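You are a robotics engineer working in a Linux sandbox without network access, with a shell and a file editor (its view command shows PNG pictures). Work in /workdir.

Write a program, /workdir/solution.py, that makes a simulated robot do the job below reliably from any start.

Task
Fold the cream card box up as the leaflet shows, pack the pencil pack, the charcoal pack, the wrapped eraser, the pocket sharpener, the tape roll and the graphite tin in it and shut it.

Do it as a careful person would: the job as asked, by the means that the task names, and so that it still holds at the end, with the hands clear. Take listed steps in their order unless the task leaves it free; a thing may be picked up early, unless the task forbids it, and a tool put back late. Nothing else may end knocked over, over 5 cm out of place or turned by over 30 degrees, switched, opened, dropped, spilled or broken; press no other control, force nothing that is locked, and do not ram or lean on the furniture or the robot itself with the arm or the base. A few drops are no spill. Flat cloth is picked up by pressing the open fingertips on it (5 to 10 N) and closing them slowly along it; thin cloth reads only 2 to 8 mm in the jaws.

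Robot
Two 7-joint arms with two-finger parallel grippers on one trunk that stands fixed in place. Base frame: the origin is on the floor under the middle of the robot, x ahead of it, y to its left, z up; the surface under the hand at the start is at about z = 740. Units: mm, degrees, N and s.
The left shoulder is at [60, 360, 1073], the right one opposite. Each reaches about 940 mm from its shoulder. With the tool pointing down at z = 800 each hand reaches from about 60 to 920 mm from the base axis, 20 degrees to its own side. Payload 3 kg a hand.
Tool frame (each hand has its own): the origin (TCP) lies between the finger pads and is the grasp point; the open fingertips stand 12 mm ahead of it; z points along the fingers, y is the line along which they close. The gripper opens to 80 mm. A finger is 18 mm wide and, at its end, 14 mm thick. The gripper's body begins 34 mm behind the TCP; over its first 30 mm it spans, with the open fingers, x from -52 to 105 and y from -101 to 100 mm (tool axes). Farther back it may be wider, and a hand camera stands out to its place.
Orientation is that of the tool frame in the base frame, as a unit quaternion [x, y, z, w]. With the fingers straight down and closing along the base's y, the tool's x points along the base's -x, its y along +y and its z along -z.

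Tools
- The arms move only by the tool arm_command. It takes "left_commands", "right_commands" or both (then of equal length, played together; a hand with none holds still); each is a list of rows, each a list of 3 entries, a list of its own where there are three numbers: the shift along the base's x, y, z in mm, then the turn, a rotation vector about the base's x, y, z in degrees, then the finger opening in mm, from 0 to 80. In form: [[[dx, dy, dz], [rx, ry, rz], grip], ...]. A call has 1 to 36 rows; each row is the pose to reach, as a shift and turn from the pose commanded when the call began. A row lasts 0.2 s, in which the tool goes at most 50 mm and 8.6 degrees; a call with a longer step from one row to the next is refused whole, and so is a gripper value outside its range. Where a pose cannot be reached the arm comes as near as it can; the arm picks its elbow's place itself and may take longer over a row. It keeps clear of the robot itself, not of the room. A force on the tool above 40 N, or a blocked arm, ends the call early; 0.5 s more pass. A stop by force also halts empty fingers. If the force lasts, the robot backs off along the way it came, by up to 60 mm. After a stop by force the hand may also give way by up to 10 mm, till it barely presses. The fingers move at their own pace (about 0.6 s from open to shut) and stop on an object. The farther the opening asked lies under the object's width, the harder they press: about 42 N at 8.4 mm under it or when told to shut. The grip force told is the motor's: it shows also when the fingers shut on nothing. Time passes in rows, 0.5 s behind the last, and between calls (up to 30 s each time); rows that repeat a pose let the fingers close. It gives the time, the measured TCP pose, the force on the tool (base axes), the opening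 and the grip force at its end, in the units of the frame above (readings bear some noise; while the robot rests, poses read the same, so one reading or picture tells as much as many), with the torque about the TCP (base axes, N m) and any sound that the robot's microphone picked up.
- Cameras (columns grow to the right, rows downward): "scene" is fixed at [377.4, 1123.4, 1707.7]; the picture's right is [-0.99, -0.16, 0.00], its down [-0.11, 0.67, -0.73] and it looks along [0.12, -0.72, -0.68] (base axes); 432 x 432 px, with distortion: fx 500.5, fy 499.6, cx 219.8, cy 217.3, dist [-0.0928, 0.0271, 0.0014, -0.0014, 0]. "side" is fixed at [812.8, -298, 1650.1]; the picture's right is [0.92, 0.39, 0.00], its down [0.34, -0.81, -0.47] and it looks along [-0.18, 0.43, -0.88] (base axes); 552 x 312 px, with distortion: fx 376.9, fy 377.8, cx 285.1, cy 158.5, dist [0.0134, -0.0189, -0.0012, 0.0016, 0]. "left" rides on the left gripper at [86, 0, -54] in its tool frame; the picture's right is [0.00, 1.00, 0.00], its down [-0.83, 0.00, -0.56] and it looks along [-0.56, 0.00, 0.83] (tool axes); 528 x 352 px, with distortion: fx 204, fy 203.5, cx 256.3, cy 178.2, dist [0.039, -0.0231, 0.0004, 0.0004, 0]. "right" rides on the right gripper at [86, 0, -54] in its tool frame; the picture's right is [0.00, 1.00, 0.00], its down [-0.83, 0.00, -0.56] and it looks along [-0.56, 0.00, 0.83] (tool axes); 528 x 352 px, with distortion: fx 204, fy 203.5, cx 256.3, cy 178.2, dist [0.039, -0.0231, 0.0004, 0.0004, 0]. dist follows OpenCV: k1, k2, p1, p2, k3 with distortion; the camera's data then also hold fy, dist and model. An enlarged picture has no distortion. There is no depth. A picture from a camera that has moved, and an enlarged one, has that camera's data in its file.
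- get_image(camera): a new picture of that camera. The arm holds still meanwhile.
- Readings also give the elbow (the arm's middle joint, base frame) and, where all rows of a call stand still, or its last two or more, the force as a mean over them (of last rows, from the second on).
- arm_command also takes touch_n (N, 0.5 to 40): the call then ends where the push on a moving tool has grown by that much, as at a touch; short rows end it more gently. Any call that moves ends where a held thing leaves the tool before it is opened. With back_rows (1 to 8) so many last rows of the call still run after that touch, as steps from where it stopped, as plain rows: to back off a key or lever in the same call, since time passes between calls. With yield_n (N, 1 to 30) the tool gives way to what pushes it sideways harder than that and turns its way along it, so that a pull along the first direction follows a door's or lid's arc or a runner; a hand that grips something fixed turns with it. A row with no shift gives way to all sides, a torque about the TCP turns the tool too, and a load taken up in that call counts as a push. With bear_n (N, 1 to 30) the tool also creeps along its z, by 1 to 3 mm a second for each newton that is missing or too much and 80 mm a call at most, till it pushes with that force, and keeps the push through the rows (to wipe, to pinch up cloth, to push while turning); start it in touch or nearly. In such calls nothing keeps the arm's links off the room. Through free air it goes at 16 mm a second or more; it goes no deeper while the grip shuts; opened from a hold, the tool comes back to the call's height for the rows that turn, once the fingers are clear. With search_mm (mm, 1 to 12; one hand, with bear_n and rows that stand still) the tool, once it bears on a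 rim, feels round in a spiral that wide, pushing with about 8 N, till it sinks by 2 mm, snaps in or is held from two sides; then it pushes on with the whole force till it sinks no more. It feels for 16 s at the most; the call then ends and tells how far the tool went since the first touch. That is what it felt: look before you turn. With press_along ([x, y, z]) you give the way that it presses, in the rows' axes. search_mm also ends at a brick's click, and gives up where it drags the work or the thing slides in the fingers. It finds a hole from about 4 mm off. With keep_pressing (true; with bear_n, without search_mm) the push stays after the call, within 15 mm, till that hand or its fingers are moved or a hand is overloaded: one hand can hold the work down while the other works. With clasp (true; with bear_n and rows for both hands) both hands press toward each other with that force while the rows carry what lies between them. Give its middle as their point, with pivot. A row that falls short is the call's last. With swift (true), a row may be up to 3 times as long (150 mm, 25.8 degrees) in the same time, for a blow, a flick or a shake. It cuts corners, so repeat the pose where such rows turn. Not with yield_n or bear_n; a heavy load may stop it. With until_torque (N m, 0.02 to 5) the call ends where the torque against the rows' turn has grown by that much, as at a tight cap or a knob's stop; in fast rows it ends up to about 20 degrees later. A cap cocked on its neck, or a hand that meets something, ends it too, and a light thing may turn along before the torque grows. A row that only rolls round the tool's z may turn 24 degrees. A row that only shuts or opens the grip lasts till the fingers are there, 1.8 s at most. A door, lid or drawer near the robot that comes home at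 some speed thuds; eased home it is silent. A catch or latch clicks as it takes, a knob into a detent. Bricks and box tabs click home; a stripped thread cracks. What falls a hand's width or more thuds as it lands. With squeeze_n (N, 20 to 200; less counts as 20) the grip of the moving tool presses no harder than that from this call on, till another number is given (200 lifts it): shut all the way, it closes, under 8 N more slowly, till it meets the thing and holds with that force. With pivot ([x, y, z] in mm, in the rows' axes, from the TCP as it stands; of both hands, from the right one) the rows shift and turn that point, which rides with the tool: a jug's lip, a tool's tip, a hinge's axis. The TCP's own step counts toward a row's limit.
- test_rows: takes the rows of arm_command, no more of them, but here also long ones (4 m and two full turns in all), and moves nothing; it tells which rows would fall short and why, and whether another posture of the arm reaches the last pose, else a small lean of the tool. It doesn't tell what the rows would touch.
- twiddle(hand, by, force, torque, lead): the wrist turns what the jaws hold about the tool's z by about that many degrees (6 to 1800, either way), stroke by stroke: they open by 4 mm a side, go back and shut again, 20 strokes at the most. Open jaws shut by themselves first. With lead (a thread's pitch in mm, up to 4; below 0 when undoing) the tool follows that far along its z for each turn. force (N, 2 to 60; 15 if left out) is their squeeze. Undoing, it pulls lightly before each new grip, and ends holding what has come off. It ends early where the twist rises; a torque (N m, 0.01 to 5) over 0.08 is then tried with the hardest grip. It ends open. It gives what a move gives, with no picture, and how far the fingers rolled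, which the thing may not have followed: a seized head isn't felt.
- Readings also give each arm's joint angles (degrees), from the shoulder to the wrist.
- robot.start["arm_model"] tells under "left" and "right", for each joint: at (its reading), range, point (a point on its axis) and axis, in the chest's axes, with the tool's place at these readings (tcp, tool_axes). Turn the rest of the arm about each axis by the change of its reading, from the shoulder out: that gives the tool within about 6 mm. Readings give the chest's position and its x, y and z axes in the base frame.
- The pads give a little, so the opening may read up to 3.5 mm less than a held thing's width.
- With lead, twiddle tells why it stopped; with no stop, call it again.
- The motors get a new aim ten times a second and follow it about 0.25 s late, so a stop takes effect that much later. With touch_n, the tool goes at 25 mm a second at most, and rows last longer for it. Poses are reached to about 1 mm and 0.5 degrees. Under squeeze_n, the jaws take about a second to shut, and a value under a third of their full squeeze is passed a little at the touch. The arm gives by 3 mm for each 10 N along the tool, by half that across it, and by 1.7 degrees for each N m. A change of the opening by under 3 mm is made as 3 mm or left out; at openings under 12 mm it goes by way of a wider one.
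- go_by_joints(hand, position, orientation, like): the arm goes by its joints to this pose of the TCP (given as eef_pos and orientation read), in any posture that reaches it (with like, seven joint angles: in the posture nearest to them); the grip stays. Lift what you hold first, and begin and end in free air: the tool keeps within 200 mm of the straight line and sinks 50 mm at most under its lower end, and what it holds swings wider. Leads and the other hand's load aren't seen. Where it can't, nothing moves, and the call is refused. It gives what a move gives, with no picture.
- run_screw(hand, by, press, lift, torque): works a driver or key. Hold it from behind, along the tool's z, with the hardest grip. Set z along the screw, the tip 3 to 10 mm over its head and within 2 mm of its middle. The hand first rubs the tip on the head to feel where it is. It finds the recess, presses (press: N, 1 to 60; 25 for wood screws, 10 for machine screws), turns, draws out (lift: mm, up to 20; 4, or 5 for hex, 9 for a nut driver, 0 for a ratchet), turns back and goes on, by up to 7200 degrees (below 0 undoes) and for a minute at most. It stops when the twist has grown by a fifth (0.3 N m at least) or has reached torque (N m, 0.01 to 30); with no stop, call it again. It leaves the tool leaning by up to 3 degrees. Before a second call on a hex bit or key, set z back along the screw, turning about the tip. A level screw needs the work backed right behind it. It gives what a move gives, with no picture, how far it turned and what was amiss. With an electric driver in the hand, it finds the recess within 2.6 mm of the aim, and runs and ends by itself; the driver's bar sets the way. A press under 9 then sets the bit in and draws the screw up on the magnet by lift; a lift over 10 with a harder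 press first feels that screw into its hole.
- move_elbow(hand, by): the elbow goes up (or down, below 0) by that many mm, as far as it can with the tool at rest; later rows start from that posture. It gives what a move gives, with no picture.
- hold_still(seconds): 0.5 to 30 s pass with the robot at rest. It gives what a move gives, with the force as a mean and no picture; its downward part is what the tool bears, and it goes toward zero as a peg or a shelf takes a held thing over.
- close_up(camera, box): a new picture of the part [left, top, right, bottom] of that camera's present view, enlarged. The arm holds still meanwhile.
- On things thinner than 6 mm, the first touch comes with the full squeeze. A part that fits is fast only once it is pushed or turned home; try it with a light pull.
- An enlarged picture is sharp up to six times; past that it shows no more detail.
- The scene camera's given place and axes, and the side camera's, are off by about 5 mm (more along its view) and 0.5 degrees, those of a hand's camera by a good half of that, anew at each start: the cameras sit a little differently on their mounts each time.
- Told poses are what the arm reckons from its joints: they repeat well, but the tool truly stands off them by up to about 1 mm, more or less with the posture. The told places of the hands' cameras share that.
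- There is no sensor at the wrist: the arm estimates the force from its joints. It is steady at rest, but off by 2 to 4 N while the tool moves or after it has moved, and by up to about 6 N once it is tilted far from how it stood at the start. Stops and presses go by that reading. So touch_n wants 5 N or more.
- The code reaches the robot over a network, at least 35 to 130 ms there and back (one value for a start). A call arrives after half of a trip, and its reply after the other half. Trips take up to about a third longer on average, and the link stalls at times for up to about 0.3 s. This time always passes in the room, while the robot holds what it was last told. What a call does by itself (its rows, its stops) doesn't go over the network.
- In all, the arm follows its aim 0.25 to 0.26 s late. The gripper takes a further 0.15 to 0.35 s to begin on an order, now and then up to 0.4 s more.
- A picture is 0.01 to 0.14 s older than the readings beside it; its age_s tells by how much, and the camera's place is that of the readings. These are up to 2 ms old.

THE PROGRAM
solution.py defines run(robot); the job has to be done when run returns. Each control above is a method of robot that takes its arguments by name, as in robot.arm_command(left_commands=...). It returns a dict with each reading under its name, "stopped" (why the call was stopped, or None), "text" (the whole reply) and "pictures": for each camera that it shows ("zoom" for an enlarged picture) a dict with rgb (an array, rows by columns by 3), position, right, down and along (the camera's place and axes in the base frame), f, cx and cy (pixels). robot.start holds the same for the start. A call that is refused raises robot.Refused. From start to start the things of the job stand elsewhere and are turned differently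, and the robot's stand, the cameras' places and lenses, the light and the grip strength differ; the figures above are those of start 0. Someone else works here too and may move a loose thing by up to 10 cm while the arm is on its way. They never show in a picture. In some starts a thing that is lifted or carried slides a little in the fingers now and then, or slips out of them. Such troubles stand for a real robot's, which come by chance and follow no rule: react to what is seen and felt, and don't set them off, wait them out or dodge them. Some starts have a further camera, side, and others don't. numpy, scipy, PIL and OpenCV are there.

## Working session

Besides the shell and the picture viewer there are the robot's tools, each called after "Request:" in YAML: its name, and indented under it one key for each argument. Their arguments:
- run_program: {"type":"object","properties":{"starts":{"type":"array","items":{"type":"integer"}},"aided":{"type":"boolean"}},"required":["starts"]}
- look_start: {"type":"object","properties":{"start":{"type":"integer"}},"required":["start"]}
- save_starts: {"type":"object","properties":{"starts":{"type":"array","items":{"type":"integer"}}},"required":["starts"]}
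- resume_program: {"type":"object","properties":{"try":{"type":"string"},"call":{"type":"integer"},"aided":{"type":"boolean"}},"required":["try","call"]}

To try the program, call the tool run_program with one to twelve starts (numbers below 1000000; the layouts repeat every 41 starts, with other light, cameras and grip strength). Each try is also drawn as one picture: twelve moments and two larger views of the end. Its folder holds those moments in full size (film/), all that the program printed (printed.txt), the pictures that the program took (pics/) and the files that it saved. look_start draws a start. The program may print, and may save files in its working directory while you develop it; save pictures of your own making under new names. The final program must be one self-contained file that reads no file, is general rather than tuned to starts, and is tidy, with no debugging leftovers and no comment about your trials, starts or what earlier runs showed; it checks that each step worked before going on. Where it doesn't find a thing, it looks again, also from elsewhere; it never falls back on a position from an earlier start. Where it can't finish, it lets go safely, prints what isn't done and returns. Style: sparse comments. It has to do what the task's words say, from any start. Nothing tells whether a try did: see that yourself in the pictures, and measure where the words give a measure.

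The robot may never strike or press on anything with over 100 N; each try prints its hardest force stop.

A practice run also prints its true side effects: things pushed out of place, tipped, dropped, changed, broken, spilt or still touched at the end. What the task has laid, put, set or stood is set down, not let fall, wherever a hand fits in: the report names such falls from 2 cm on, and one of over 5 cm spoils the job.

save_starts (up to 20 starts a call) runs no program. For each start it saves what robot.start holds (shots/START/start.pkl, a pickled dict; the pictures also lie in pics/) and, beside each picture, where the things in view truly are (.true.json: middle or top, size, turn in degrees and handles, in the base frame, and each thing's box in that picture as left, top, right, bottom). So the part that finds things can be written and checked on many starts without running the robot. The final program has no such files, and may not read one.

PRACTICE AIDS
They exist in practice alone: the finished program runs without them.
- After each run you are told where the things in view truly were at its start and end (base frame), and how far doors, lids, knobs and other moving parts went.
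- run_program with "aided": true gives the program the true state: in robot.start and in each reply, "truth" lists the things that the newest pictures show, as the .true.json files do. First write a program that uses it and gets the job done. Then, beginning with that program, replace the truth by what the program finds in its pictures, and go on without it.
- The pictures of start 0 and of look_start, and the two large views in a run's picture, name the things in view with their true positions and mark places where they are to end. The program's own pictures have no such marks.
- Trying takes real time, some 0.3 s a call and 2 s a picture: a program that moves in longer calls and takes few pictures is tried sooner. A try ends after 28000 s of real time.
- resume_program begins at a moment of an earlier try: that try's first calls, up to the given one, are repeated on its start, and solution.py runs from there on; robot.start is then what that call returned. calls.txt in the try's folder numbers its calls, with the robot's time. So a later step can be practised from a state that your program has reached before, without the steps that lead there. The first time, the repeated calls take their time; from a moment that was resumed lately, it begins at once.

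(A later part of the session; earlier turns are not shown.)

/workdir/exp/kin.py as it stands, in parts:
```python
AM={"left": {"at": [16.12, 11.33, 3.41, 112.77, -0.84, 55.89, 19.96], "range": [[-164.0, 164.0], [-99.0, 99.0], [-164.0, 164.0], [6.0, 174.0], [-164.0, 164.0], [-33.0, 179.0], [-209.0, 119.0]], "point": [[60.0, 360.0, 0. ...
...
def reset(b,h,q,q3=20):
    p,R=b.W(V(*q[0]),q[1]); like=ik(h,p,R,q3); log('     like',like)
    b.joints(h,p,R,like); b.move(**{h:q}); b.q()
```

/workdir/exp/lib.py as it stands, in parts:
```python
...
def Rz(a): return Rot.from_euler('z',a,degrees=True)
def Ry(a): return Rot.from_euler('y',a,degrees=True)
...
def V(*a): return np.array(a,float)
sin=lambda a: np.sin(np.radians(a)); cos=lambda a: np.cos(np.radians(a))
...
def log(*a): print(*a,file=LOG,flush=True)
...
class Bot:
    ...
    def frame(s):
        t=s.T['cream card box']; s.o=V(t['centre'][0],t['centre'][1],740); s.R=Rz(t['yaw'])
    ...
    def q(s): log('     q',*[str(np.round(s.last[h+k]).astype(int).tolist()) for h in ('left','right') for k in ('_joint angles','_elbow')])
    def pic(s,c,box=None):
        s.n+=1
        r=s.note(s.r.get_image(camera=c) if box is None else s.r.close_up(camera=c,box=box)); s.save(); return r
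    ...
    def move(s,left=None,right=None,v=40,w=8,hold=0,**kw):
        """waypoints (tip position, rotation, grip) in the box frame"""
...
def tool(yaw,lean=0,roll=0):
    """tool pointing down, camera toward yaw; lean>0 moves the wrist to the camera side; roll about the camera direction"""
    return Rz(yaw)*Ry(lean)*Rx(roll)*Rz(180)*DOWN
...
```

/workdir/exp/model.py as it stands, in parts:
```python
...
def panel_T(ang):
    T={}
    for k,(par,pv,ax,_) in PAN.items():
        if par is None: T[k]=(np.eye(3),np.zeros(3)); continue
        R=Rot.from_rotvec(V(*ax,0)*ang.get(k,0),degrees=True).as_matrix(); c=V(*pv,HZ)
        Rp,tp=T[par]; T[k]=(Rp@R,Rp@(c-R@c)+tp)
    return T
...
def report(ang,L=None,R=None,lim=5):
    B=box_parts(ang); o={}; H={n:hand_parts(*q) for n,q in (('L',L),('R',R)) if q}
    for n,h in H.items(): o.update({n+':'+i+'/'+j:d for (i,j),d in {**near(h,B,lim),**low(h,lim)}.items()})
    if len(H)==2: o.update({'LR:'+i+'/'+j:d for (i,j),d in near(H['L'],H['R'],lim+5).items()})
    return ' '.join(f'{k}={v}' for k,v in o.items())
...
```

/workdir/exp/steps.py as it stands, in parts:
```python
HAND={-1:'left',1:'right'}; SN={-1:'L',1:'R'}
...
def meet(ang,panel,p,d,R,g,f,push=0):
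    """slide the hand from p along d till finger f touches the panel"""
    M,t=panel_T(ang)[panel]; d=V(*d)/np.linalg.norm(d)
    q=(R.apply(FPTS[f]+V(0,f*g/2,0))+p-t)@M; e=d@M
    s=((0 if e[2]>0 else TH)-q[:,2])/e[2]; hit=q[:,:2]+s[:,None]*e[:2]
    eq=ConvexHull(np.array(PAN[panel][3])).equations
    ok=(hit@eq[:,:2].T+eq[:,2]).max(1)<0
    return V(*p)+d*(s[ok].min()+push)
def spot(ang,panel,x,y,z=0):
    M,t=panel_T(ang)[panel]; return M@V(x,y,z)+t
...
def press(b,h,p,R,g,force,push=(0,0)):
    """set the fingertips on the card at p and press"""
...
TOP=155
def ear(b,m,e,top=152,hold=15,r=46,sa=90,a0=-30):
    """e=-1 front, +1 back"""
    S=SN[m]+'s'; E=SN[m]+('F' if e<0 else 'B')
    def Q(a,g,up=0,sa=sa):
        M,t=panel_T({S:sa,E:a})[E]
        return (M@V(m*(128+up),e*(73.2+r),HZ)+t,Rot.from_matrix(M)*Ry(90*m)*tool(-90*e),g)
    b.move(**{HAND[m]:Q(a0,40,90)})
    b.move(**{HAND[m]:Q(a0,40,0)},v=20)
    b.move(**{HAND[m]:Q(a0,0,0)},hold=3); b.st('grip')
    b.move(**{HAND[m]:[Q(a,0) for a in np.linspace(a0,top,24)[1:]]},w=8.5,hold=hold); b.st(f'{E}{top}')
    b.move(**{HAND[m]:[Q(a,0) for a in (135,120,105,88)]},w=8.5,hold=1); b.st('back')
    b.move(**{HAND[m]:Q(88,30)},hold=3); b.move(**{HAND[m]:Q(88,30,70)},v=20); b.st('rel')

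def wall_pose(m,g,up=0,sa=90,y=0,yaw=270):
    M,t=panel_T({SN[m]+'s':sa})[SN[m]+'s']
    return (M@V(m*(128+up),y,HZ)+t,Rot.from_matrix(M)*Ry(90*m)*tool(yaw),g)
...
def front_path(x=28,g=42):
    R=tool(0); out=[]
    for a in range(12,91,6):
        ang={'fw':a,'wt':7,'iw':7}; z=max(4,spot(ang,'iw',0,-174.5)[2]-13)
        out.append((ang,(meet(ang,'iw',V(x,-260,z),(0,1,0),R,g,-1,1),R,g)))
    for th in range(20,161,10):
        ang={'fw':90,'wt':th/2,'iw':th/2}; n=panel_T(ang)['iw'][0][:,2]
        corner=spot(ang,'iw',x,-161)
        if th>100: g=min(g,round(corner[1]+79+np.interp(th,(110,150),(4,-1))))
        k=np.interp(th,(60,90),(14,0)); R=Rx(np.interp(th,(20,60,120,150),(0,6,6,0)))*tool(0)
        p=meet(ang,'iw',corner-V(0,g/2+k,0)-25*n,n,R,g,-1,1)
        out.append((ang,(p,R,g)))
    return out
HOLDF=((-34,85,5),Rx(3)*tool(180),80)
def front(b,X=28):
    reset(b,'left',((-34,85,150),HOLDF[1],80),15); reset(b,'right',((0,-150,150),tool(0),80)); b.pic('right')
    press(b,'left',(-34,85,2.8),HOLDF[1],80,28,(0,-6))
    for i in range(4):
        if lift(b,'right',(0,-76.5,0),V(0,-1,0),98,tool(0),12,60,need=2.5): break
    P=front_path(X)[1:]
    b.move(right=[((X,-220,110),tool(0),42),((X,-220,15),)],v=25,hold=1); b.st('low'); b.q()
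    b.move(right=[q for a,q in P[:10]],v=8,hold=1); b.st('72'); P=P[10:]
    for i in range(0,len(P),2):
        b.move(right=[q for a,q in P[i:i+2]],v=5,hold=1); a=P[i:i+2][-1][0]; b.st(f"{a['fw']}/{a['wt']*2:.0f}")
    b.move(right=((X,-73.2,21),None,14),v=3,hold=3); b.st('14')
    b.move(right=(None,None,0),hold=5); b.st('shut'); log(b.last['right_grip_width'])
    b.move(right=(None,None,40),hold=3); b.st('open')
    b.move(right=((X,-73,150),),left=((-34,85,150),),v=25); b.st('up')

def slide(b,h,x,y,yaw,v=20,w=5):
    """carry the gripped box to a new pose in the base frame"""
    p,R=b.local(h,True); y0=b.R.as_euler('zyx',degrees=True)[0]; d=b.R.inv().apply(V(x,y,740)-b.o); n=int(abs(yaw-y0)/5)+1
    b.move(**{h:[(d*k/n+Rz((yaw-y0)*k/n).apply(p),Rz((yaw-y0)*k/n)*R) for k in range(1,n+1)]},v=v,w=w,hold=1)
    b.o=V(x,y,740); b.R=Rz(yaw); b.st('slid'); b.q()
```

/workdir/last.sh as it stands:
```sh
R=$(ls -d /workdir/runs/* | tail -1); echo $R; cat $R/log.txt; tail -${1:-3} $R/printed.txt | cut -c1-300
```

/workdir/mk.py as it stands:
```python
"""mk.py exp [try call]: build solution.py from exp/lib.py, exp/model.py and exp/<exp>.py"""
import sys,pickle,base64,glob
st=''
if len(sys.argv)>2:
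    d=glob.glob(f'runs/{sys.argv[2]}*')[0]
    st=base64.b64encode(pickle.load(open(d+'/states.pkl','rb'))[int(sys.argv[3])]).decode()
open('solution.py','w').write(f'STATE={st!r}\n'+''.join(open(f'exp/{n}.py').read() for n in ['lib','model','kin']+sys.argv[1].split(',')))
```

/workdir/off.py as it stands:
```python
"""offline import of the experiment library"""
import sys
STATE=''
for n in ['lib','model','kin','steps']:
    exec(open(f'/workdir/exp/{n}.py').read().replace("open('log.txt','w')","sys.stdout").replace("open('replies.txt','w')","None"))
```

Request:
resume_program:
  try: "035_start2"
  call: 86
  aided: true

```text
start 2: the program crashed; ended at 212 s after 13 calls; force stops 1, the hardest at 46 N; side effects: set box right front ear is still touched; set box left side is still touched; picture: runs/036_start2/film.png
truly, at the start (base frame, mm): cream card box middle [540.0, 159.0, 741.0], turned -94.0 degrees; pencil pack middle [459.0, -186.0, 753.0], turned 105.0 degrees; cream card box inside top [542.0, 159.0, 743.0], turned -94.0 degrees; charcoal pack middle [521.0, -179.0, 753.0], turned 105.0 degrees; wrapped eraser middle [590.0, -200.0, 753.0], turned 105.0 degrees; pocket sharpener middle [565.0, -108.0, 755.0], turned 105.0 degrees; tape roll middle [652.0, -184.0, 754.0], turned 105.0 degrees; graphite tin middle [627.0, -91.0, 754.0], turned 105.0 degrees; cream card box back wall middle [640.0, 152.0, 741.0], turned to -0.0 degrees (shut 90.0, open 0.0); goods tray middle [551.0, -161.0, 746.0], turned 105.0 degrees; cream card box lid middle [735.0, 147.0, 741.0], turned to 0.0 degrees (shut 90.0, open 0.0); cream card box left back ear middle [647.0, 277.0, 741.0], turned to 0.0 degrees (shut 90.0, open 0.0);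 cream card box right back ear middle [632.0, 28.0, 741.0], turned to 0.0 degrees (shut 90.0, open 0.0); cream card box left side middle [548.0, 284.0, 741.0], turned to 0.0 degrees (shut 90.0, open 0.0); cream card box right side middle [532.0, 34.0, 741.0], turned to 0.0 degrees (shut 90.0, open 0.0); cream card box left lid wing middle [745.0, 261.0, 741.0], turned to 0.0 degrees (shut 90.0, open 0.0)
truly, at the end (base frame, mm): cream card box middle [540.0, 156.0, 746.0], turned -100.0 degrees; pencil pack middle [459.0, -186.0, 753.0], turned 105.0 degrees; cream card box inside top [542.0, 156.0, 747.0], turned -100.0 degrees; charcoal pack middle [521.0, -179.0, 753.0], turned 105.0 degrees; wrapped eraser middle [590.0, -200.0, 753.0], turned 105.0 degrees; pocket sharpener middle [565.0, -108.0, 755.0], turned 105.0 degrees; tape roll middle [652.0, -184.0, 754.0], turned 105.0 degrees; graphite tin middle [627.0, -91.0, 754.0], turned 105.0 degrees; cream card box right front ear middle [434.0, 94.0, 765.0], turned to 48.0 degrees (shut 90.0, open 0.0); cream card box left front ear middle [478.0, 241.0, 768.0], turned to 85.6 degrees (shut 90.0, open 0.0); cream card box left side middle [557.0, 257.0, 770.0], turned to 88.7 degrees (shut 90.0, open 0.0); cream card box front wall middle [441.0, 174.0, 743.0], turned to 2.2 degrees (shut 90.0, open 0.0); cream card box wall top middle [415.0, 179.0, 742.0], turned to 0.3 degrees (shut 90.0, open 0.0); cream card box inner wall middle [389.0, 183.0, 743.0], turned to 0.1 degrees (shut 90.0, open 0.0); cream card box right side middle [521.0, 56.0, 768.0], turned to 88.4 degrees (shut 90.0, open 0.0); cream card box left back ear middle [626.0, 218.0, 774.0], turned to 86.2 degrees (shut 90.0, open 0.0)
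truly, parts that move: cream card box back wall turns from 90 (shut) to 0 (open) degrees: -0 at the start, -0.2 to -0 on the way, -0 at the end; cream card box lid turns from 90 (shut) to 0 (open) degrees: 0 at the start, 0 to 0 on the way, 0 at the end; cream card box left back ear turns from 90 (shut) to 0 (open) degrees: 0 at the start, -35.9 to 151.4 on the way, 86.2 at the end; cream card box right back ear turns from 90 (shut) to 0 (open) degrees: 0 at the start, -35.4 to 151.5 on the way, 86.3 at the end; cream card box left side turns from 90 (shut) to 0 (open) degrees: 0 at the start, 0 to 93 on the way, 88.7 at the end; cream card box right side turns from 90 (shut) to 0 (open) degrees: 0 at the start, 0 to 92.5 on the way, 88.4 at the end; cream card box left lid wing turns from 90 (shut) to 0 (open) degrees: 0 at the start, 0 to 0.1 on the way, 0.1 at the end; cream card box right front ear turns from 90 (shut) to 0 (open) degrees: -34.8 at the start, -34.8 to 48 on the way, 48 at the end
Traceback (most recent call last):
  File "solution.py", line 321, in run
    ear(b,1,-1); b.q()
    ~~~^^^^^^^^
  File "solution.py", line 266, in ear
    b.move(**{HAND[m]:[Q(a,0) for a in np.linspace(a0,top,24)[1:]]},w=8.5,hold=hold); b.st(f'{E}{top}')
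    ~~~~~~^^^^^^^^^^^^^^^^^^^^^^^^^^^^^^^^^^^^^^^^^^^^^^^^^^^^^^^^^^^^^^^^^^^^^^^^^^
  File "solution.py", line 90, in move
    if s.strict and not kw.get('touch_n'): s.st('halt'); s.q(); s.pic('scene'); raise SystemError('halt')
                                                                                ^^^^^^^^^^^^^^^^^^^^^^^^^
SystemError: halt
```

```bash
cd /workdir && sh last.sh | cut -c1-210
```

```text
/workdir/runs/036_start2
     like [-18.1   4.6  30.  147.   -4.7  29.1  13. ]
     q [-17, 4, 29, 147, -5, 29, 13] [164, 350, 1382] [19, 26, 21, 114, -14, 42, -36] [249, -265, 1322]
     like [  32.7   15.6   15.   129.9   -7.    35.1 -154.1]
     q [-17, 4, 29, 147, -5, 29, 13] [164, 350, 1382] [30, 16, 17, 130, -8, 36, -153] [188, -256, 1355]
 97 grip       L[-101.7  -44.7   27.8][1.4 0.1 1.4] R[ 124.4 -113.1   27.1][-2.1  0.2  0.8] box[0. 0. 2.]0/0 RF=-30.2 LF=85.7 Ls=90.1 Rs=89.8 fw=0.3 LB=86.3
   >> stopped in row 13 (left hand): the force on the tool passed its limit at 46 N (the readings are from after the stop) (hand on the other arm); the commanded pose is now the measured one
 98 halt       L[-106.   -32.5   30.9][-0.5  1.  -0.4] R[  56.5 -111.8   27.3][ 0.5 -1.1  1.8] box[0.9 1.1 6. ]-7/2 RF=48.0 LF=85.6 Ls=88.7 fw=2.1 wt=0.3 Rs=88.5 LB=86.2
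     q [-11, 23, 19, 141, -19, 20, 28] [257, 370, 1333] [57, 35, -5, 118, 2, 24, -70] [199, -155, 1286]
    if s.strict and not kw.get('touch_n'): s.st('halt'); s.q(); s.pic('scene'); raise SystemError('halt')
                                                                                ^^^^^^^^^^^^^^^^^^^^^^^^^
SystemError: halt
```

```bash
cd /workdir
python3 - <<'E'
s=open('exp/steps.py').read()
s=s.replace("def ear(b,m,e,top=152,hold=15,r=46,sa=90,a0=-30):","def ear(b,m,e,top=152,hold=15,r=46,sa=90,a0=-30,h=None):")
a=s.index("def ear("); e=s.index("def wall_pose")
s=s[:a]+s[a:e].replace("HAND[m]","h").replace("    def Q(a,g","    h=h or HAND[m]\n    def Q(a,g")+s[e:]
open('exp/steps.py','w').write(s)
E
cat > exp/e6.py <<'E'
def run(robot):
    b=Bot(robot); b.frame()
    b.move(right=[((135,0,130),),((280,-60,200),)])
    slide(b,'left',560,240,-93); slide(b,'left',560,240,-15)
    b.move(left=wall_pose(-1,50),hold=2); b.move(left=wall_pose(-1,50,100),v=25); b.st('free'); b.frame()
    reset(b,'left',((0,200,130),tool(180),80),15); reset(b,'right',((125,-113,130),tool(120),40),15)
    press(b,'left',(0,200,0.3),tool(180),80,22)
    ear(b,1,-1); b.q()
    b.move(left=((0,200,150),),right=((100,-130,150),)); b.frame()
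    front(b)
    b.move(left=((0,120,200),tool(90),80),right=((0,-120,200),tool(270),80)); b.pic('left'); b.pic('right'); b.pic('scene'); b.st('end')
E
python3 mk.py steps,e6 035 86
```

```text
(no output)
```

Request:
resume_program:
  try: "035_start2"
  call: 86
  aided: true

```text
start 2: the program crashed; ended at 223 s after 17 calls; force stops 0; side effects: set box lid is still touched; set box right front ear is still touched; picture: runs/037_start2/film.png
truly, at the start (base frame, mm): cream card box middle [540.0, 159.0, 741.0], turned -94.0 degrees; pencil pack middle [459.0, -186.0, 753.0], turned 105.0 degrees; cream card box inside top [542.0, 159.0, 743.0], turned -94.0 degrees; charcoal pack middle [521.0, -179.0, 753.0], turned 105.0 degrees; wrapped eraser middle [590.0, -200.0, 753.0], turned 105.0 degrees; pocket sharpener middle [565.0, -108.0, 755.0], turned 105.0 degrees; tape roll middle [652.0, -184.0, 754.0], turned 105.0 degrees; graphite tin middle [627.0, -91.0, 754.0], turned 105.0 degrees; cream card box back wall middle [640.0, 152.0, 741.0], turned to -0.0 degrees (shut 90.0, open 0.0); goods tray middle [551.0, -161.0, 746.0], turned 105.0 degrees; cream card box lid middle [735.0, 147.0, 741.0], turned to 0.0 degrees (shut 90.0, open 0.0); cream card box left back ear middle [647.0, 277.0, 741.0], turned to 0.0 degrees (shut 90.0, open 0.0); cream card box right back ear middle [632.0, 28.0, 741.0], turned to 0.0 degrees (shut 90.0, open 0.0); cream card box left side middle [548.0, 284.0, 741.0], turned to 0.0 degrees (shut 90.0, open 0.0); cream card box right side middle [532.0, 34.0, 741.0], turned to 0.0 degrees (shut 90.0, open 0.0); cream card box left lid wing middle [745.0, 261.0, 741.0], turned to 0.0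 degrees (shut 90.0, open 0.0)
truly, at the end (base frame, mm): cream card box middle [560.0, 240.0, 742.0], turned -15.0 degrees; pencil pack middle [459.0, -186.0, 753.0], turned 105.0 degrees; cream card box inside top [560.0, 241.0, 743.0], turned -15.0 degrees; charcoal pack middle [521.0, -179.0, 753.0], turned 105.0 degrees; wrapped eraser middle [590.0, -200.0, 753.0], turned 105.0 degrees; pocket sharpener middle [565.0, -108.0, 755.0], turned 105.0 degrees; tape roll middle [652.0, -184.0, 754.0], turned 105.0 degrees; graphite tin middle [627.0, -91.0, 754.0], turned 105.0 degrees; cream card box lid middle [610.0, 428.0, 741.0], turned to 0.4 degrees (shut 90.0, open 0.0); cream card box right front ear middle [629.0, 115.0, 765.0], turned to 3.4 degrees (shut 90.0, open 0.0); cream card box lid flap middle [634.0, 516.0, 741.0], turned to 0.0 degrees (shut 90.0, open 0.0); cream card box back wall middle [586.0, 336.0, 742.0], turned to -0.5 degrees (shut 90.0, open 0.0); cream card box wall top middle [527.0, 117.0, 742.0], turned to 0.0 degrees (shut 90.0, open 0.0); cream card box front wall middle [534.0, 143.0, 742.0], turned to 1.1 degrees (shut 90.0, open 0.0); cream card box inner wall middle [520.0, 91.0, 743.0], turned to -0.0 degrees (shut 90.0, open 0.0); cream card box right lid wing middle [722.0, 401.0, 742.0], turned to 0.1 degrees (shut 90.0, open 0.0)
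truly, parts that move: cream card box back wall turns from 90 (shut) to 0 (open) degrees: -0 at the start, -0.5 to -0 on the way, -0.5 at the end; cream card box lid turns from 90 (shut) to 0 (open) degrees: 0 at the start, 0 to 0.4 on the way, 0.4 at the end; cream card box left back ear turns from 90 (shut) to 0 (open) degrees: 0 at the start, 0 to 86.3 on the way, 86.3 at the end; cream card box right back ear turns from 90 (shut) to 0 (open) degrees: 0 at the start, 0 to 86.3 on the way, 86 at the end; cream card box left side turns from 90 (shut) to 0 (open) degrees: 0 at the start, 0 to 90 on the way, 89.9 at the end; cream card box right side turns from 90 (shut) to 0 (open) degrees: 0 at the start, 0 to 90.5 on the way, 90.5 at the end; cream card box left lid wing turns from 90 (shut) to 0 (open) degrees: 0 at the start, 0 to 0.2 on the way, 0.2 at the end; cream card box left front ear turns from 90 (shut) to 0 (open) degrees: 85.7 at the start, 85.6 to 85.7 on the way, 85.6 at the end
Traceback (most recent call last):
  File "solution.py", line 324, in run
    ear(b,1,-1); b.q()
    ~~~^^^^^^^^
  File "solution.py", line 267, in ear
    b.move(**{h:[Q(a,0) for a in np.linspace(a0,top,24)[1:]]},w=8.5,hold=hold); b.st(f'{E}{top}')
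    ~~~~~~^^^^^^^^^^^^^^^^^^^^^^^^^^^^^^^^^^^^^^^^^^^^^^^^^^^^^^^^^^^^^^^^^^^^
  File "solution.py", line 90, in move
    if s.strict and not kw.get('touch_n'): s.st('halt'); s.q(); s.pic('scene'); raise SystemError('halt')
                                                                                ^^^^^^^^^^^^^^^^^^^^^^^^^
SystemError: halt
```

```bash
cd /workdir && sh last.sh | cut -c1-210
```

```text
/workdir/runs/037_start2
 88 slid       L[-101.6    0.    27.8][1.5 0.6 1.9] R[362.8 -76.9 199.3][-0.7  1.  -0.8] box[0. 0. 2.]0/0 Ls=89.8 LB=86.3 LF=85.7 RB=86.2
     q [4, 26, -1, 135, 2, 19, -2] [272, 348, 1321] [8, -3, 23, 141, 2, 41, -55] [115, -320, 1392]
 89 slid       L[-101.9    0.4   27.9][ 1.3 -0.5  0.4] R[   0.2 -370.9  199.3][ 0.6  1.1 -0.9] box[-1.  -0.3  2. ]-0/0 Ls=90.0 LB=86.3 LF=85.6 RB=86.0
     q [33, 18, -15, 151, 22, 12, 72] [219, 283, 1347] [8, -3, 23, 141, 2, 41, -55] [115, -320, 1392]
 91 free       L[-101.4    0.6  127.1][-0.4 -0.9 -0.4] R[   0.4 -370.9  199.2][ 1.1  0.9 -0.7] box[-0.3  1.   2. ]-0/0 Ls=89.9 LB=86.3 LF=85.6 RB=86.0
     like [-22.8  18.3  15.  125.9  -7.8  36.7 -17.2]
     q [-22, 18, 14, 126, -8, 37, -17] [230, 406, 1348] [8, -3, 23, 141, 2, 41, -55] [115, -320, 1392]
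     like [ 27.4  49.5  15.   73.2 -13.3  59.  119.2]
     q [-22, 18, 14, 126, -8, 37, -17] [230, 406, 1348] [30, 49, 12, 73, -11, 58, 118] [305, -201, 1220]
 98 press      L[  0.5 200.2   3.1][-1.7 -1.8 21.2] R[ 124.8 -112.9  130.5][-0.  -0.8 -0.6] box[0. 0. 2.]-0/0 Lw=0.2 RF=-34.7 RB=86.0 LB=86.3
101 grip       L[  0.5 200.2   3.1][-1.9 -1.8 21.3] R[ 124.2 -112.8   28.3][ 1.5  1.  -0.7] box[0. 0. 2.]-0/0 RF=-29.7 Rs=90.5 Lw=0.2
   >> right hand out of reach, approached as far as the arm can: row 5 (row 5: joint 7 at its end (1 is at the shoulder); short by 5.0 mm and 6.0 degrees)
102 halt       L[  1.4 199.    3. ][-1.3 -4.9 21.4] R[  99.  -119.7   30.1][ 2.4 -2.5  2.3] box[ 0.3 -1.   2. ]-0/0 lid=0.4 RF=3.3 bw=-0.5 fw=1.1
     q [-18, 35, 9, 123, -13, 23, -14] [301, 424, 1284] [82, 84, -71, 74, 78, 73, 118] [184, -58, 1081]
    if s.strict and not kw.get('touch_n'): s.st('halt'); s.q(); s.pic('scene'); raise SystemError('halt')
                                                                                ^^^^^^^^^^^^^^^^^^^^^^^^^
SystemError: halt
```

```bash
cd /workdir && python3 - <<'E'
s=open('exp/kin.py').read().split('\n')[0]+'''
class Arm:
    def __init__(s,h):
        m=AM[h]; s.sign=1 if h=='left' else -1
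        s.pt=np.array(m['point']+[m['tcp']])+[0,0,1073]; s.ax=np.array(m['axis']); s.at=np.array(m['at'])
        s.ax/=np.linalg.norm(s.ax,axis=1)[:,None]
        s.K=np.array([np.cross(np.eye(3),a) for a in s.ax]); s.K2=s.K@s.K; s.tool=np.array(m['tool_axes']).T
        s.lo,s.hi=np.array(m['range']).T; s.lo[3]=30; s.lo[5]=0
    def fk(s,q):
        t=np.radians(q-s.at)[:,None,None]; r=np.eye(3)+np.sin(t)*s.K+(1-np.cos(t))*s.K2
        R=np.eye(3); P=[s.pt[0]]; A=[]
        for i in range(7):
            A.append(R@s.ax[i]); R=R@r[i]; P.append(P[-1]+R@(s.pt[i+1]-s.pt[i]))
        return np.array(P),np.array(A),R@s.tool
    def follow(s,q,p,R,free=np.ones(7),n=60):
        q=np.array(q,float); R=R.as_matrix()
        for i in range(n):
            P,A,M=s.fk(q); e=np.r_[p-P[7],300*Rot.from_matrix(R@M.T).as_rotvec()]; d=np.linalg.norm(e)
            if d<2: return q
            J=np.c_[np.cross(A,P[7]-P[:7]),300*A].T*free
            q+=np.degrees(J.T@np.linalg.solve(J@J.T+100*np.eye(6),e*min(1,70/d)))
    def seed(s,p,R,q3):
        q=V(np.degrees(np.arctan2(s.sign*p[1]-360,p[0]-60))-q3*.6,35,q3,110,0,40,0)
        q[6]=-s.sign*0; M=s.fk(q)[2]; z=Rot.from_matrix(M.T@R.as_matrix()).as_rotvec(degrees=True)[2]
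        q[6]=z*np.sign(s.fk(q)[1][6]@M[:,2])
        q=s.follow(q,p,R,V(1,1,0,1,1,1,1))
        if q is not None: q[6]=(q[6]+225)%360-225
        return q
    def room(s,q): return np.minimum(q-s.lo,s.hi-q).min()
    def links(s,q):
        P,A,M=s.fk(q); n=-s.sign*A[5]; f=A[4]*np.sign(A[4]@(P[4]-P[3])); z=M[:,2]; w=P[5]; u=np.linspace(0,1,6)[:,None]
        C=[(w-n*10,w+n*80,50),(w+n*85,w+n*60-f*190,38),(w-f*200,w-f*390,62),(P[6]-z*150,P[6]-z*20,72),(w,P[6]-z*107,48)]
        return np.vstack([np.c_[a+(b-a)*u,np.full(6,r)] for a,b,r in C])
ARM={h:Arm(h) for h in AM}
def gap(a,b): return (np.linalg.norm(a[:,None,:3]-b[None,:,:3],axis=2)-a[:,None,3]-b[None,:,3]).min()
def postures(b,h,paths,q3s=(0,15,30,45)):
    """for each path and elbow: (room, path index, first joints, link spheres on the way)"""
    out=[]; A=ARM[h]
    for k,path in enumerate(paths):
        W=[b.W(V(*p[0]),p[1]) for p in path]
        for q3 in q3s:
            Q=[A.seed(*W[0],q3)]
            for w in W[1:]:
                if Q[-1] is not None: Q.append(A.follow(Q[-1],*w))
            if Q[-1] is None: continue
            out.append((min(A.room(q) for q in Q),k,Q[0],np.vstack([A.links(q) for q in Q])))
    return out
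def stage(b,**paths):
    """choose the best of the paths for each hand and go to its first pose"""
    C={h:postures(b,h,p) for h,p in paths.items()}
    for h in ARM:
        if h not in C: q=np.array(b.last[h+'_joint angles']); C[h]=[(99,None,q,ARM[h].links(q))]
    sc=lambda l,r: min(l[0],15)+min(r[0],15)+.5*min(gap(l[3],r[3]),60)-.03*(abs(l[2][2]-15)+abs(r[2][2]-15))+3*min(0,l[0]-4,r[0]-4)
    l,r=max(((l,r) for l in C['left'] for r in C['right']),key=lambda x:sc(*x))
    log('     stage room',round(l[0]),round(r[0]),'gap',round(gap(l[3],r[3])),l[1],r[1],l[2].round(),r[2].round())
    pick={'left':l,'right':r}
    now={h:ARM[h].links(np.array(b.last[h+'_joint angles'])) for h in ARM}
    order=sorted(paths,key=lambda h:-gap(ARM[h].links(pick[h][2]),now['left' if h=='right' else 'right']))
    for h in order:
        q=paths[h][pick[h][1]][0]; b.joints(h,*b.W(V(*q[0]),q[1]),pick[h][2])
    b.move(**{h:paths[h][pick[h][1]][0] for h in paths})
    return {h:pick[h][1] for h in paths}
def flip(path): return [(p[0],p[1]*Rz(180),*p[2:]) for p in path]
def both(path): return [path,flip(path)]
def up(q,z=110): return (V(*q[0])+V(0,0,z),*q[1:])
'''
open('exp/kin.py','w').write(s)
s=open('exp/steps.py').read()
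a=s.index("def ear("); e=s.index("def wall_pose")
s=s[:a]+'''def ear(b,m,e,top=152,hold=15,r=46,sa=90,a0=-30):
    """e=-1 front, +1 back"""
    S=SN[m]+'s'; E=SN[m]+('F' if e<0 else 'B'); h,o=HAND[-e],HAND[e]; fl=0
    def Q(a,g,up=0,sa=sa):
        M,t=panel_T({S:sa,E:a})[E]
        return (M@V(m*(128+up),e*(73.2+r),HZ)+t,Rot.from_matrix(M)*Ry(90*m)*tool(-90*e+180*fl),g)
    H=((0,200 if e<0 else -140,0.3),tool(180),80)
    k=stage(b,**{h:both([Q(a0,40,100)]+[Q(a,40) for a in (a0,30,90,top)]),o:both([up(H),H])}); fl=k[h]
    press(b,o,H[0],H[1]*Rz(180*k[o]),80,22)
    b.move(**{h:Q(a0,40,0)},v=20)
    b.move(**{h:Q(a0,0,0)},hold=3); b.st('grip')
    b.move(**{h:[Q(a,0) for a in np.linspace(a0,top,24)[1:]]},w=8.5,hold=hold); b.st(f'{E}{top}')
    b.move(**{h:[Q(a,0) for a in (135,120,105,88)]},w=8.5,hold=1); b.st('back')
    b.move(**{h:Q(88,30)},hold=3); b.move(**{h:Q(88,30,100),o:(V(*H[0])+V(0,0,120),)},v=20); b.st('rel')

'''+s[e:]
s=s.replace("""    reset(b,'left',((-34,85,150),HOLDF[1],80),15); reset(b,'right',((0,-150,150),tool(0),80)); b.pic('right')
""","""    stage(b,left=[[up(HOLDF,140),HOLDF]],right=[[((0,-150,150),tool(0),80),((0,-135,0),tool(0),80)]+[q for a,q in front_path(X)[::6]]]); b.pic('right')
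""")
open('exp/steps.py','w').write(s)
E
cat > exp/e6.py <<'E'
def run(robot):
    b=Bot(robot); b.frame()
    ear(b,1,-1); b.frame()
    front(b)
    b.move(left=((0,120,200),tool(90),80),right=((0,-120,200),tool(270),80)); b.pic('left'); b.pic('right'); b.pic('scene'); b.st('end')
E
python3 mk.py steps,e6 037 91; cat > /tmp/t.py <<'E'
import sys; sys.path.insert(0,'/workdir')
from off import *
import time
class B:
    o=V(560,240,740); R=Rz(-15); W=Bot.W; last={'left_joint angles':[33,18,-15,151,22,12,72],'right_joint angles':[8,-3,23,141,2,41,-55]}
    def joints(s,*a): pass
    def move(s,*a,**k): pass
    st=pic=q=move
    def F(s,h): return V(0,0,0)
b=B()
for m in (1,-1):
  for e in (1,-1):
    t=time.time(); ear(b,m,e); print(time.time()-t)
X=28
stage(b,left=[[up(HOLDF,140),HOLDF]],right=[[((0,-150,150),tool(0),80),((0,-135,0),tool(0),80)]+[q for a,q in front_path(X)[::6]]])
E
python3 /tmp/t.py
```

```text
     stage room 29 35 gap -27 1 0 [ -36.   41.   45.  102.  -37.   52. -109.] [ 31.  35.  15. 103. -12.  44.  68.]
0.09288787841796875
     stage room 26 8 gap 74 0 1 [-38.  23.  30. 126. -20.  36.  -9.] [ 38.  48.   0.  74.   0.  58. -67.]
0.09409070014953613
     stage room 10 35 gap 47 0 0 [ -3.  -2.   0. 155.  -0.  27. 102.] [ 31.  35.  15. 103. -12.  44.  68.]
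0.09326791763305664
     stage room 30 34 gap 35 0 1 [-53.  28.  45. 125. -32.  39.  -1.] [ 42.  29.  15. 110. -11.  43.  18.]
0.11442279815673828
     stage room 16 31 gap 22 0 0 [-11.   7.  15. 140.  -9.  33.  -4.] [  31.   29.   15.  105.  -10.   47. -114.]
```

```bash
cd /workdir && sed -i 's/H=((0,200 if e<0 else -140,0.3),tool(180),80)/H=((35*m,200 if e<0 else -150,0.3),tool(180),80)/' exp/steps.py && python3 /tmp/t.py | grep stage; python3 mk.py steps,e6 037 91
```

```text
     stage room 29 36 gap -8 1 0 [ -36.   41.   45.  102.  -37.   52. -109.] [ 29.  36.  15. 100. -12.  46.  65.]
     stage room 29 8 gap 69 0 1 [-36.  28.  30. 118. -22.  39.  -7.] [ 38.  48.   0.  74.   0.  58. -67.]
     stage room 10 31 gap 45 0 0 [ -3.  -2.   0. 155.  -0.  27. 102.] [ 33.  31.  15. 109. -12.  41.  70.]
     stage room 26 34 gap 35 0 1 [-56.  23.  45. 131. -29.  35.  -4.] [ 42.  29.  15. 110. -11.  43.  18.]
     stage room 16 31 gap 22 0 0 [-11.   7.  15. 140.  -9.  33.  -4.] [  31.   29.   15.  105.  -10.   47. -114.]
```

Request:
resume_program:
  try: "037_start2"
  call: 91
  aided: true

```text
start 2: the program ran to its end; ended at 298 s after 47 calls; force stops 0; side effects: none; picture: runs/038_start2/film.png
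truly, at the start (base frame, mm): cream card box middle [540.0, 159.0, 741.0], turned -94.0 degrees; pencil pack middle [459.0, -186.0, 753.0], turned 105.0 degrees; cream card box inside top [542.0, 159.0, 743.0], turned -94.0 degrees; charcoal pack middle [521.0, -179.0, 753.0], turned 105.0 degrees; wrapped eraser middle [590.0, -200.0, 753.0], turned 105.0 degrees; pocket sharpener middle [565.0, -108.0, 755.0], turned 105.0 degrees; tape roll middle [652.0, -184.0, 754.0], turned 105.0 degrees; graphite tin middle [627.0, -91.0, 754.0], turned 105.0 degrees; cream card box back wall middle [640.0, 152.0, 741.0], turned to -0.0 degrees (shut 90.0, open 0.0); goods tray middle [551.0, -161.0, 746.0], turned 105.0 degrees; cream card box lid middle [735.0, 147.0, 741.0], turned to 0.0 degrees (shut 90.0, open 0.0); cream card box left back ear middle [647.0, 277.0, 741.0], turned to 0.0 degrees (shut 90.0, open 0.0); cream card box right back ear middle [632.0, 28.0, 741.0], turned to 0.0 degrees (shut 90.0, open 0.0); cream card box left side middle [548.0, 284.0, 741.0], turned to 0.0 degrees (shut 90.0, open 0.0); cream card box right side middle [532.0, 34.0, 741.0], turned to 0.0 degrees (shut 90.0, open 0.0); cream card box left lid wing middle [745.0, 261.0, 741.0], turned to 0.0 degrees (shut 90.0, open 0.0)
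truly, at the end (base frame, mm): cream card box middle [560.0, 239.0, 742.0], turned -14.0 degrees; pencil pack middle [459.0, -186.0, 753.0], turned 105.0 degrees; cream card box inside top [560.0, 240.0, 743.0], turned -14.0 degrees; charcoal pack middle [521.0, -179.0, 753.0], turned 105.0 degrees; wrapped eraser middle [590.0, -200.0, 753.0], turned 105.0 degrees; pocket sharpener middle [565.0, -108.0, 755.0], turned 105.0 degrees; tape roll middle [652.0, -184.0, 754.0], turned 105.0 degrees; graphite tin middle [627.0, -91.0, 754.0], turned 105.0 degrees; cream card box inner wall middle [538.0, 156.0, 800.0], turned to 33.4 degrees (shut 90.0, open 0.0); cream card box wall top middle [534.0, 137.0, 782.0], turned to 55.6 degrees (shut 90.0, open 0.0); cream card box front wall middle [537.0, 150.0, 760.0], turned to 51.7 degrees (shut 90.0, open 0.0); cream card box left front ear middle [471.0, 185.0, 765.0], turned to 87.5 degrees (shut 90.0, open 0.0); cream card box right front ear middle [611.0, 149.0, 765.0], turned to 87.5 degrees (shut 90.0, open 0.0); cream card box right back ear middle [651.0, 293.0, 765.0], turned to 86.0 degrees (shut 90.0, open 0.0); cream card box left back ear middle [505.0, 330.0, 765.0], turned to 86.2 degrees (shut 90.0, open 0.0); cream card box back wall middle [584.0, 336.0, 742.0], turned to -0.0 degrees (shut 90.0, open 0.0)
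truly, parts that move: cream card box back wall turns from 90 (shut) to 0 (open) degrees: -0 at the start, -1 to -0 on the way, -0 at the end; cream card box lid turns from 90 (shut) to 0 (open) degrees: 0 at the start, 0 to 0.8 on the way, -0 at the end; cream card box left back ear turns from 90 (shut) to 0 (open) degrees: 0 at the start, 0 to 86.3 on the way, 86.2 at the end; cream card box right back ear turns from 90 (shut) to 0 (open) degrees: 0 at the start, 0 to 86.3 on the way, 86 at the end; cream card box left side turns from 90 (shut) to 0 (open) degrees: 0 at the start, 0 to 90 on the way, 88.7 at the end; cream card box right side turns from 90 (shut) to 0 (open) degrees: 0 at the start, 0 to 90.5 on the way, 90.2 at the end; cream card box left lid wing turns from 90 (shut) to 0 (open) degrees: 0 at the start, 0 to 0.2 on the way, 0.2 at the end; cream card box left front ear turns from 90 (shut) to 0 (open) degrees: 85.7 at the start, 85.6 to 90.1 on the way, 87.5 at the end
```

```bash
cd /workdir && sh last.sh | cut -c1-210
```

```text
/workdir/runs/038_start2
     stage room 30 8 gap 69 0 1 [-36.  28.  30. 118. -22.  39.  -7.] [ 38.  48.   0.  74.   0.  58. -67.]
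 98 press      L[ 35.1 200.2   2.9][ 1.3 -0.5 20.5] R[ 123.7 -113.5  127.8][0.4 1.1 1. ] box[0. 0. 2.]-0/0 RF=-34.7 RB=86.0 Lw=0.2 Rs=90.3
100 grip       L[ 35.1 200.2   2.9][ 1.3 -0.5 20.6] R[ 123.6 -113.6   27.4][1.  1.  0.4] box[0. 0. 2.]-0/0 RF=-29.1 Rs=90.5
102 RF152      L[ 35.  199.8   2.9][ 0.7 -1.4 21. ] R[ 79.2 -32.8  27.6][-2.2  2.  -0.1] box[-0.7 -1.2  2. ]-0/0 RF=152.3 lid=0.8 Rs=89.5 bw=-0.9 RB=86.0 fw=0.6
103 back       L[ 35.2 199.9   2.9][ 1.  -1.  20.9] R[ 55.1 -75.3  28. ][ 0.5  2.  -0.5] box[ 0.3 -1.   2. ]-0/0 RF=88.3 fw=0.6 Rs=89.7
105 rel        L[ 34.8 200.4 120.2][ 0.6 -0.7  0.2] R[ 55.1 -76.  126.7][ 0.8  0.8 -1.1] box[ 0.3 -1.   2. ]-0/0 RF=87.1 Rs=89.7 fw=0.6
     stage room 16 31 gap 22 0 0 [-11.   7.  15. 140.  -9.  33.  -4.] [  31.   29.   15.  105.  -10.   47. -114.]
113 press      L[-33.2  85.4   4.2][-1.8  5.  27.7] R[  -0.3 -150.5  149.7][ 1.2  1.4 -0.9] box[0. 0. 1.]-0/0 LB=86.2 RB=86.0 Ls=89.9 Lw=0.2 Rs=89.7
115 table      L[-33.3  85.3   4.2][-1.6  4.8 27.6] R[  -0.4 -138.4    1.3][ 0.1 -0.5  2.4] box[0. 0. 1.]-0/0 fw=0.6 LB=86.2 LF=85.6 RF=87.1 RB=86.0
116 pre        L[-33.3  85.2   4.3][-1.4  5.1 27.4] R[  -0.1 -135.4    1. ][ -0.3 -10.2   5.2] box[0. 0. 1.]-0/0 wt=0.3 fw=0.3 LB=86.2 LF=85.6 RF=87.1 RB=86.0
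118 lifted     L[-33.3  85.5   4.2][-1.5  5.1 27.7] R[ -0.3 -83.8  82.9][ 1.7 -4.   0.4] box[0. 0. 1.]-0/0 iw=8.8 LB=86.2 wt=13.0 fw=50.6 LF=86.7 RF=87.1 RB=86.0
119 rel        L[-33.1  85.3   4.2][-1.   5.  26.8] R[  -0.7 -145.   116. ][ 0.3  0.4 -2.2] box[0. 0. 1.]-0/0 LB=86.2 iw=0.8 RB=86.0 wt=3.9 Ls=89.3 fw=23.4
120 low        L[-33.1  85.3   4.2][-1.1  4.4 27.4] R[  27.6 -220.5   14.9][-0.1  0.7  0.2] box[0. 0. 1.]-0/0 LB=86.2 iw=0.8 wt=3.9 RB=86.0 Ls=89.3 fw=23.4
     q [-7, 29, 8, 136, -20, 15, 4] [284, 377, 1310] [28, 39, 11, 113, -14, 30, -117] [284, -225, 1268]
121 72         L[-33.1  85.2   4.2][-1.2  4.4 27.5] R[  27.7 -136.2   83.8][ 0.4 -3.6  1.7] box[0. 0. 1.]-0/0 LB=86.2 iw=7.8 wt=12.0 fw=66.4 RF=88.1 RB=86.0 Ls=88.7
122 84/14      L[-33.1  85.2   4.2][-1.3  4.4 27.7] R[  27.4 -116.2   85.6][-0.6 -3.2  0. ] box[0. 0. 1.]-0/0 LB=86.2 iw=6.4 wt=10.7 fw=80.6 RF=89.0 RB=86.0 Ls=88.7
123 90/20      L[-33.1  85.2   4.2][-1.   4.5 27.3] R[  27.5 -100.7   84.3][-1.7 -1.7  2.2] box[0. 0. 1.]-0/0 LB=86.2 iw=6.7 wt=11.7 fw=90.5 RF=90.1 RB=86.0 Ls=88.7
124 90/40      L[-33.1  85.2   4.2][-1.1  4.5 27.2] R[ 27.6 -90.3  77.8][-0.4 -5.1  2.3] box[0. 0. 1.]-0/0 LB=86.2 iw=12.4 wt=23.7 fw=90.6 RF=90.1 RB=86.0 Ls=88.7
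125 90/60      L[-33.1  85.2   4.2][-1.   4.4 27.3] R[ 27.4 -81.   67.8][-0.8 -3.6  3.2] box[0. 0. 1.]-0/0 wt=42.5 iw=12.3 LB=86.2 fw=90.6 RF=90.3 RB=86.0 Ls=88.7
126 90/80      L[-33.1  85.2   4.2][-1.1  4.5 27.4] R[ 28.  -68.9  57. ][ 0.9 -2.7  3.5] box[0. 0. 1.]-0/0 wt=63.9 iw=11.4 LB=86.2 fw=90.6 RF=90.3 RB=86.0 Ls=88.7
127 90/100     L[-33.1  85.2   4.2][-1.   4.4 27.3] R[ 28.5 -62.   47.5][ 0.7 -0.8  4.2] box[0. 0. 1.]-0/0 wt=79.3 iw=10.6 LB=86.2 fw=90.5 RF=90.3 Rs=89.5 LF=90.1
128 90/120     L[-33.1  85.1   4.2][-1.   4.3 27.4] R[ 28.4 -62.6  38. ][1.  0.7 5.5] box[0. 0. 1.]-0/0 wt=97.1 iw=11.0 fw=88.7 LB=86.2 RF=89.5 Rs=90.0 LF=89.5
129 90/140     L[-33.1  85.1   4.2][-1.1  4.4 27.4] R[ 28.4 -63.7  32.5][1.4 1.  8.1] box[0. 0. 1.]-0/0 wt=97.9 iw=26.9 fw=88.8 LB=86.2 RF=89.5 Rs=90.0 LF=89.5
130 90/160     L[-33.1  85.1   4.3][-0.4  4.  26.9] R[ 27.9 -67.3  29.8][-1.8 -2.2 17.8] box[0. 0. 1.]-0/0 wt=97.8 iw=47.3 fw=90.2 LB=86.2 RF=89.9 Rs=90.1 LF=89.8
131 14         L[-33.1  85.1   4.3][-0.9  4.1 27.1] R[ 28.1 -69.7  30. ][ 2.1  3.9 13.2] box[0. 0. 1.]-0/0 wt=97.2 iw=59.5 fw=89.9 LB=86.2 RF=89.6 LF=89.6 Rs=90.2
132 shut       L[-33.1  85.1   4.3][-0.8  4.  27. ] R[ 28.1 -70.2  30.1][ 1.3  2.9 13.3] box[0. 0. 1.]-0/0 wt=96.5 iw=61.2 fw=89.6 LB=86.2 RF=89.6 LF=89.6 Rs=90.2
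15.6
133 open       L[-33.   85.1   4.2][-1.   3.7 27.4] R[ 27.9 -70.2  31.8][0.6 2.3 1.4] box[0. 0. 1.]-0/0 wt=85.9 iw=45.4 fw=86.1 LB=86.2 RF=89.4 LF=89.4 Rs=90.2
134 up         L[-34.   85.8 149.5][ 0.5 -0.3  0.9] R[ 28.2 -73.  149.1][ 1.   1.1 -0.5] box[ 0.3 -1.   2. ]1/0 iw=33.4 wt=55.6 LB=86.2 RF=87.5 fw=51.7 LF=87.5 Rs=90.2
138 end        L[  0.1 120.5 199.6][ 0.6 -2.7  1.1] R[  -0.3 -120.2  199.1][2.1 0.4 0. ] box[ 0.3 -1.   2. ]1/0 iw=33.4 wt=55.6 fw=51.7 LF=87.5 RF=87.5 RB=86.0 LB=86.2
```

```bash
cd /workdir
python3 - <<'E'
s=open('exp/steps.py').read()
a=s.index("    for th in range(20,161,10):"); e=s.index("HOLDF=")
s=s[:a]+'''    for th in range(20,161,10):
        wt=min(th-min(11,th/3),97); ang={'fw':90,'wt':wt,'iw':th-wt}; n=panel_T(ang)['iw'][0][:,2]
        corner=spot(ang,'iw',x,-130.3-np.interp(th,(60,120),(31,37)))
        if th>100: g=min(g,round(corner[1]+79+np.interp(th,(110,150),(4,0))))
        k=np.interp(th,(60,90),(14,0))
        p=meet(ang,'iw',corner-V(0,g/2+k,0)-25*n,n,R,g,-1,1)
        out.append((ang,(p,R,g)))
    return out
'''+s[e:]
open('exp/steps.py','w').write(s)
E
cat > exp/e7.py <<'E'
def run(robot):
    b=Bot(robot); X=28
    for a,q in front_path(X):
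        if a['wt']+a['iw']>85:
            b.move(right=q,v=5,hold=1); b.st(f"{a['wt']+a['iw']:.0f} {q[2]}")
    b.move(right=((X,-70.5,10.5),None,16),v=3,hold=3); b.st('16'); log(b.last['right_grip_width'],b.last['right_grasp_force'])
    b.move(right=((X,-73,10),None,0),hold=5); b.st('shut'); log(b.last['right_grip_width'],b.last['right_grasp_force'])
    b.move(right=(None,None,40),hold=3); b.st('open')
    b.move(right=((X,-73,150),),left=((-34,85,150),),v=25); b.st('up')
    b.move(left=((0,120,200),tool(180),80),right=((0,-120,200),tool(0),80)); b.pic('left'); b.pic('right'); b.pic('scene'); b.st('end')
E
python3 mk.py steps,e7 038 126; python3 -c "
from off import *
for a,q in front_path(28)[18:]: print(a,q[0],q[2],report({**a,'Ls':90,'Rs':90,'LF':90,'RF':90,'LB':86,'RB':86},HOLDF,q,3))"|cut -c1-250
```

```text
{'fw': 90, 'wt': 49, 'iw': 11} [ 28.  -79.8  68.7] 42 L:f-/base=-0.4 L:f-/table=2.2 R:f-/iw=-1.0
{'fw': 90, 'wt': 59, 'iw': 11} [ 28.  -71.7  64.7] 42 L:f-/base=-0.4 L:f-/table=2.2 R:f-/iw=-1.0 LR:pilot/body=7.8
{'fw': 90, 'wt': 69, 'iw': 11} [ 28.  -63.8  58.5] 42 L:f-/base=-0.4 L:f-/table=2.2 R:f-/iw=-1.0 LR:pilot/body=6.8
{'fw': 90, 'wt': 79, 'iw': 11} [ 28.  -56.9  50. ] 42 L:f-/base=-0.4 L:f-/table=2.2 R:f+/fw=1.6 R:f+/wt=1.1 R:f-/iw=-1.0 LR:wrist/body=7.0 LR:wrist/pilot=6.5 LR:pilot/body=6.0 LR:pilot/wrist=7.6
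{'fw': 90, 'wt': 89, 'iw': 11} [ 28.  -56.3  42.7] 42 L:f-/base=-0.4 L:f-/table=2.2 R:f+/fw=-0.5 R:f+/wt=0.8 R:f-/iw=-1.0 LR:wrist/body=6.9 LR:wrist/pilot=6.3 LR:pilot/body=6.0 LR:pilot/wrist=6.3
{'fw': 90, 'wt': 97, 'iw': 13} [ 28.  -56.9  35.6] 42 L:f-/base=-0.4 L:f-/table=2.2 R:f+/fw=0.1 R:f+/wt=1.3 R:f-/iw=-1.0 LR:wrist/body=7.0 LR:wrist/pilot=7.0 LR:pilot/body=6.1 LR:pilot/wrist=6.3
{'fw': 90, 'wt': 97, 'iw': 23} [ 28.  -58.7  29.3] 42 L:f-/base=-0.4 L:f-/table=2.2 R:f+/fw=1.9 R:f+/wt=2.8 R:f-/iw=-1.0 LR:pilot/body=6.3 LR:pilot/wrist=7.8
{'fw': 90, 'wt': 97, 'iw': 33} [ 28.  -61.3  24. ] 40 L:f-/base=-0.4 L:f-/table=2.2 R:f-/iw=-1.0 LR:pilot/body=6.7
{'fw': 90, 'wt': 97, 'iw': 43} [ 28.  -63.3  19.4] 35 L:f-/base=-0.4 L:f-/table=2.2 R:f-/iw=-1.0 LR:pilot/body=7.0
{'fw': 90, 'wt': 97, 'iw': 53} [ 28.  -65.6  15.7] 29 L:f-/base=-0.4 L:f-/table=2.2 R:f+/fw=2.3 R:f-/iw=-1.0 LR:pilot/body=7.3
{'fw': 90, 'wt': 97, 'iw': 63} [ 28.  -68.4  12.9] 23 L:f-/base=-0.4 L:f-/table=2.2 R:f+/fw=2.1 R:f-/iw=-1.0 LR:pilot/body=7.7
```

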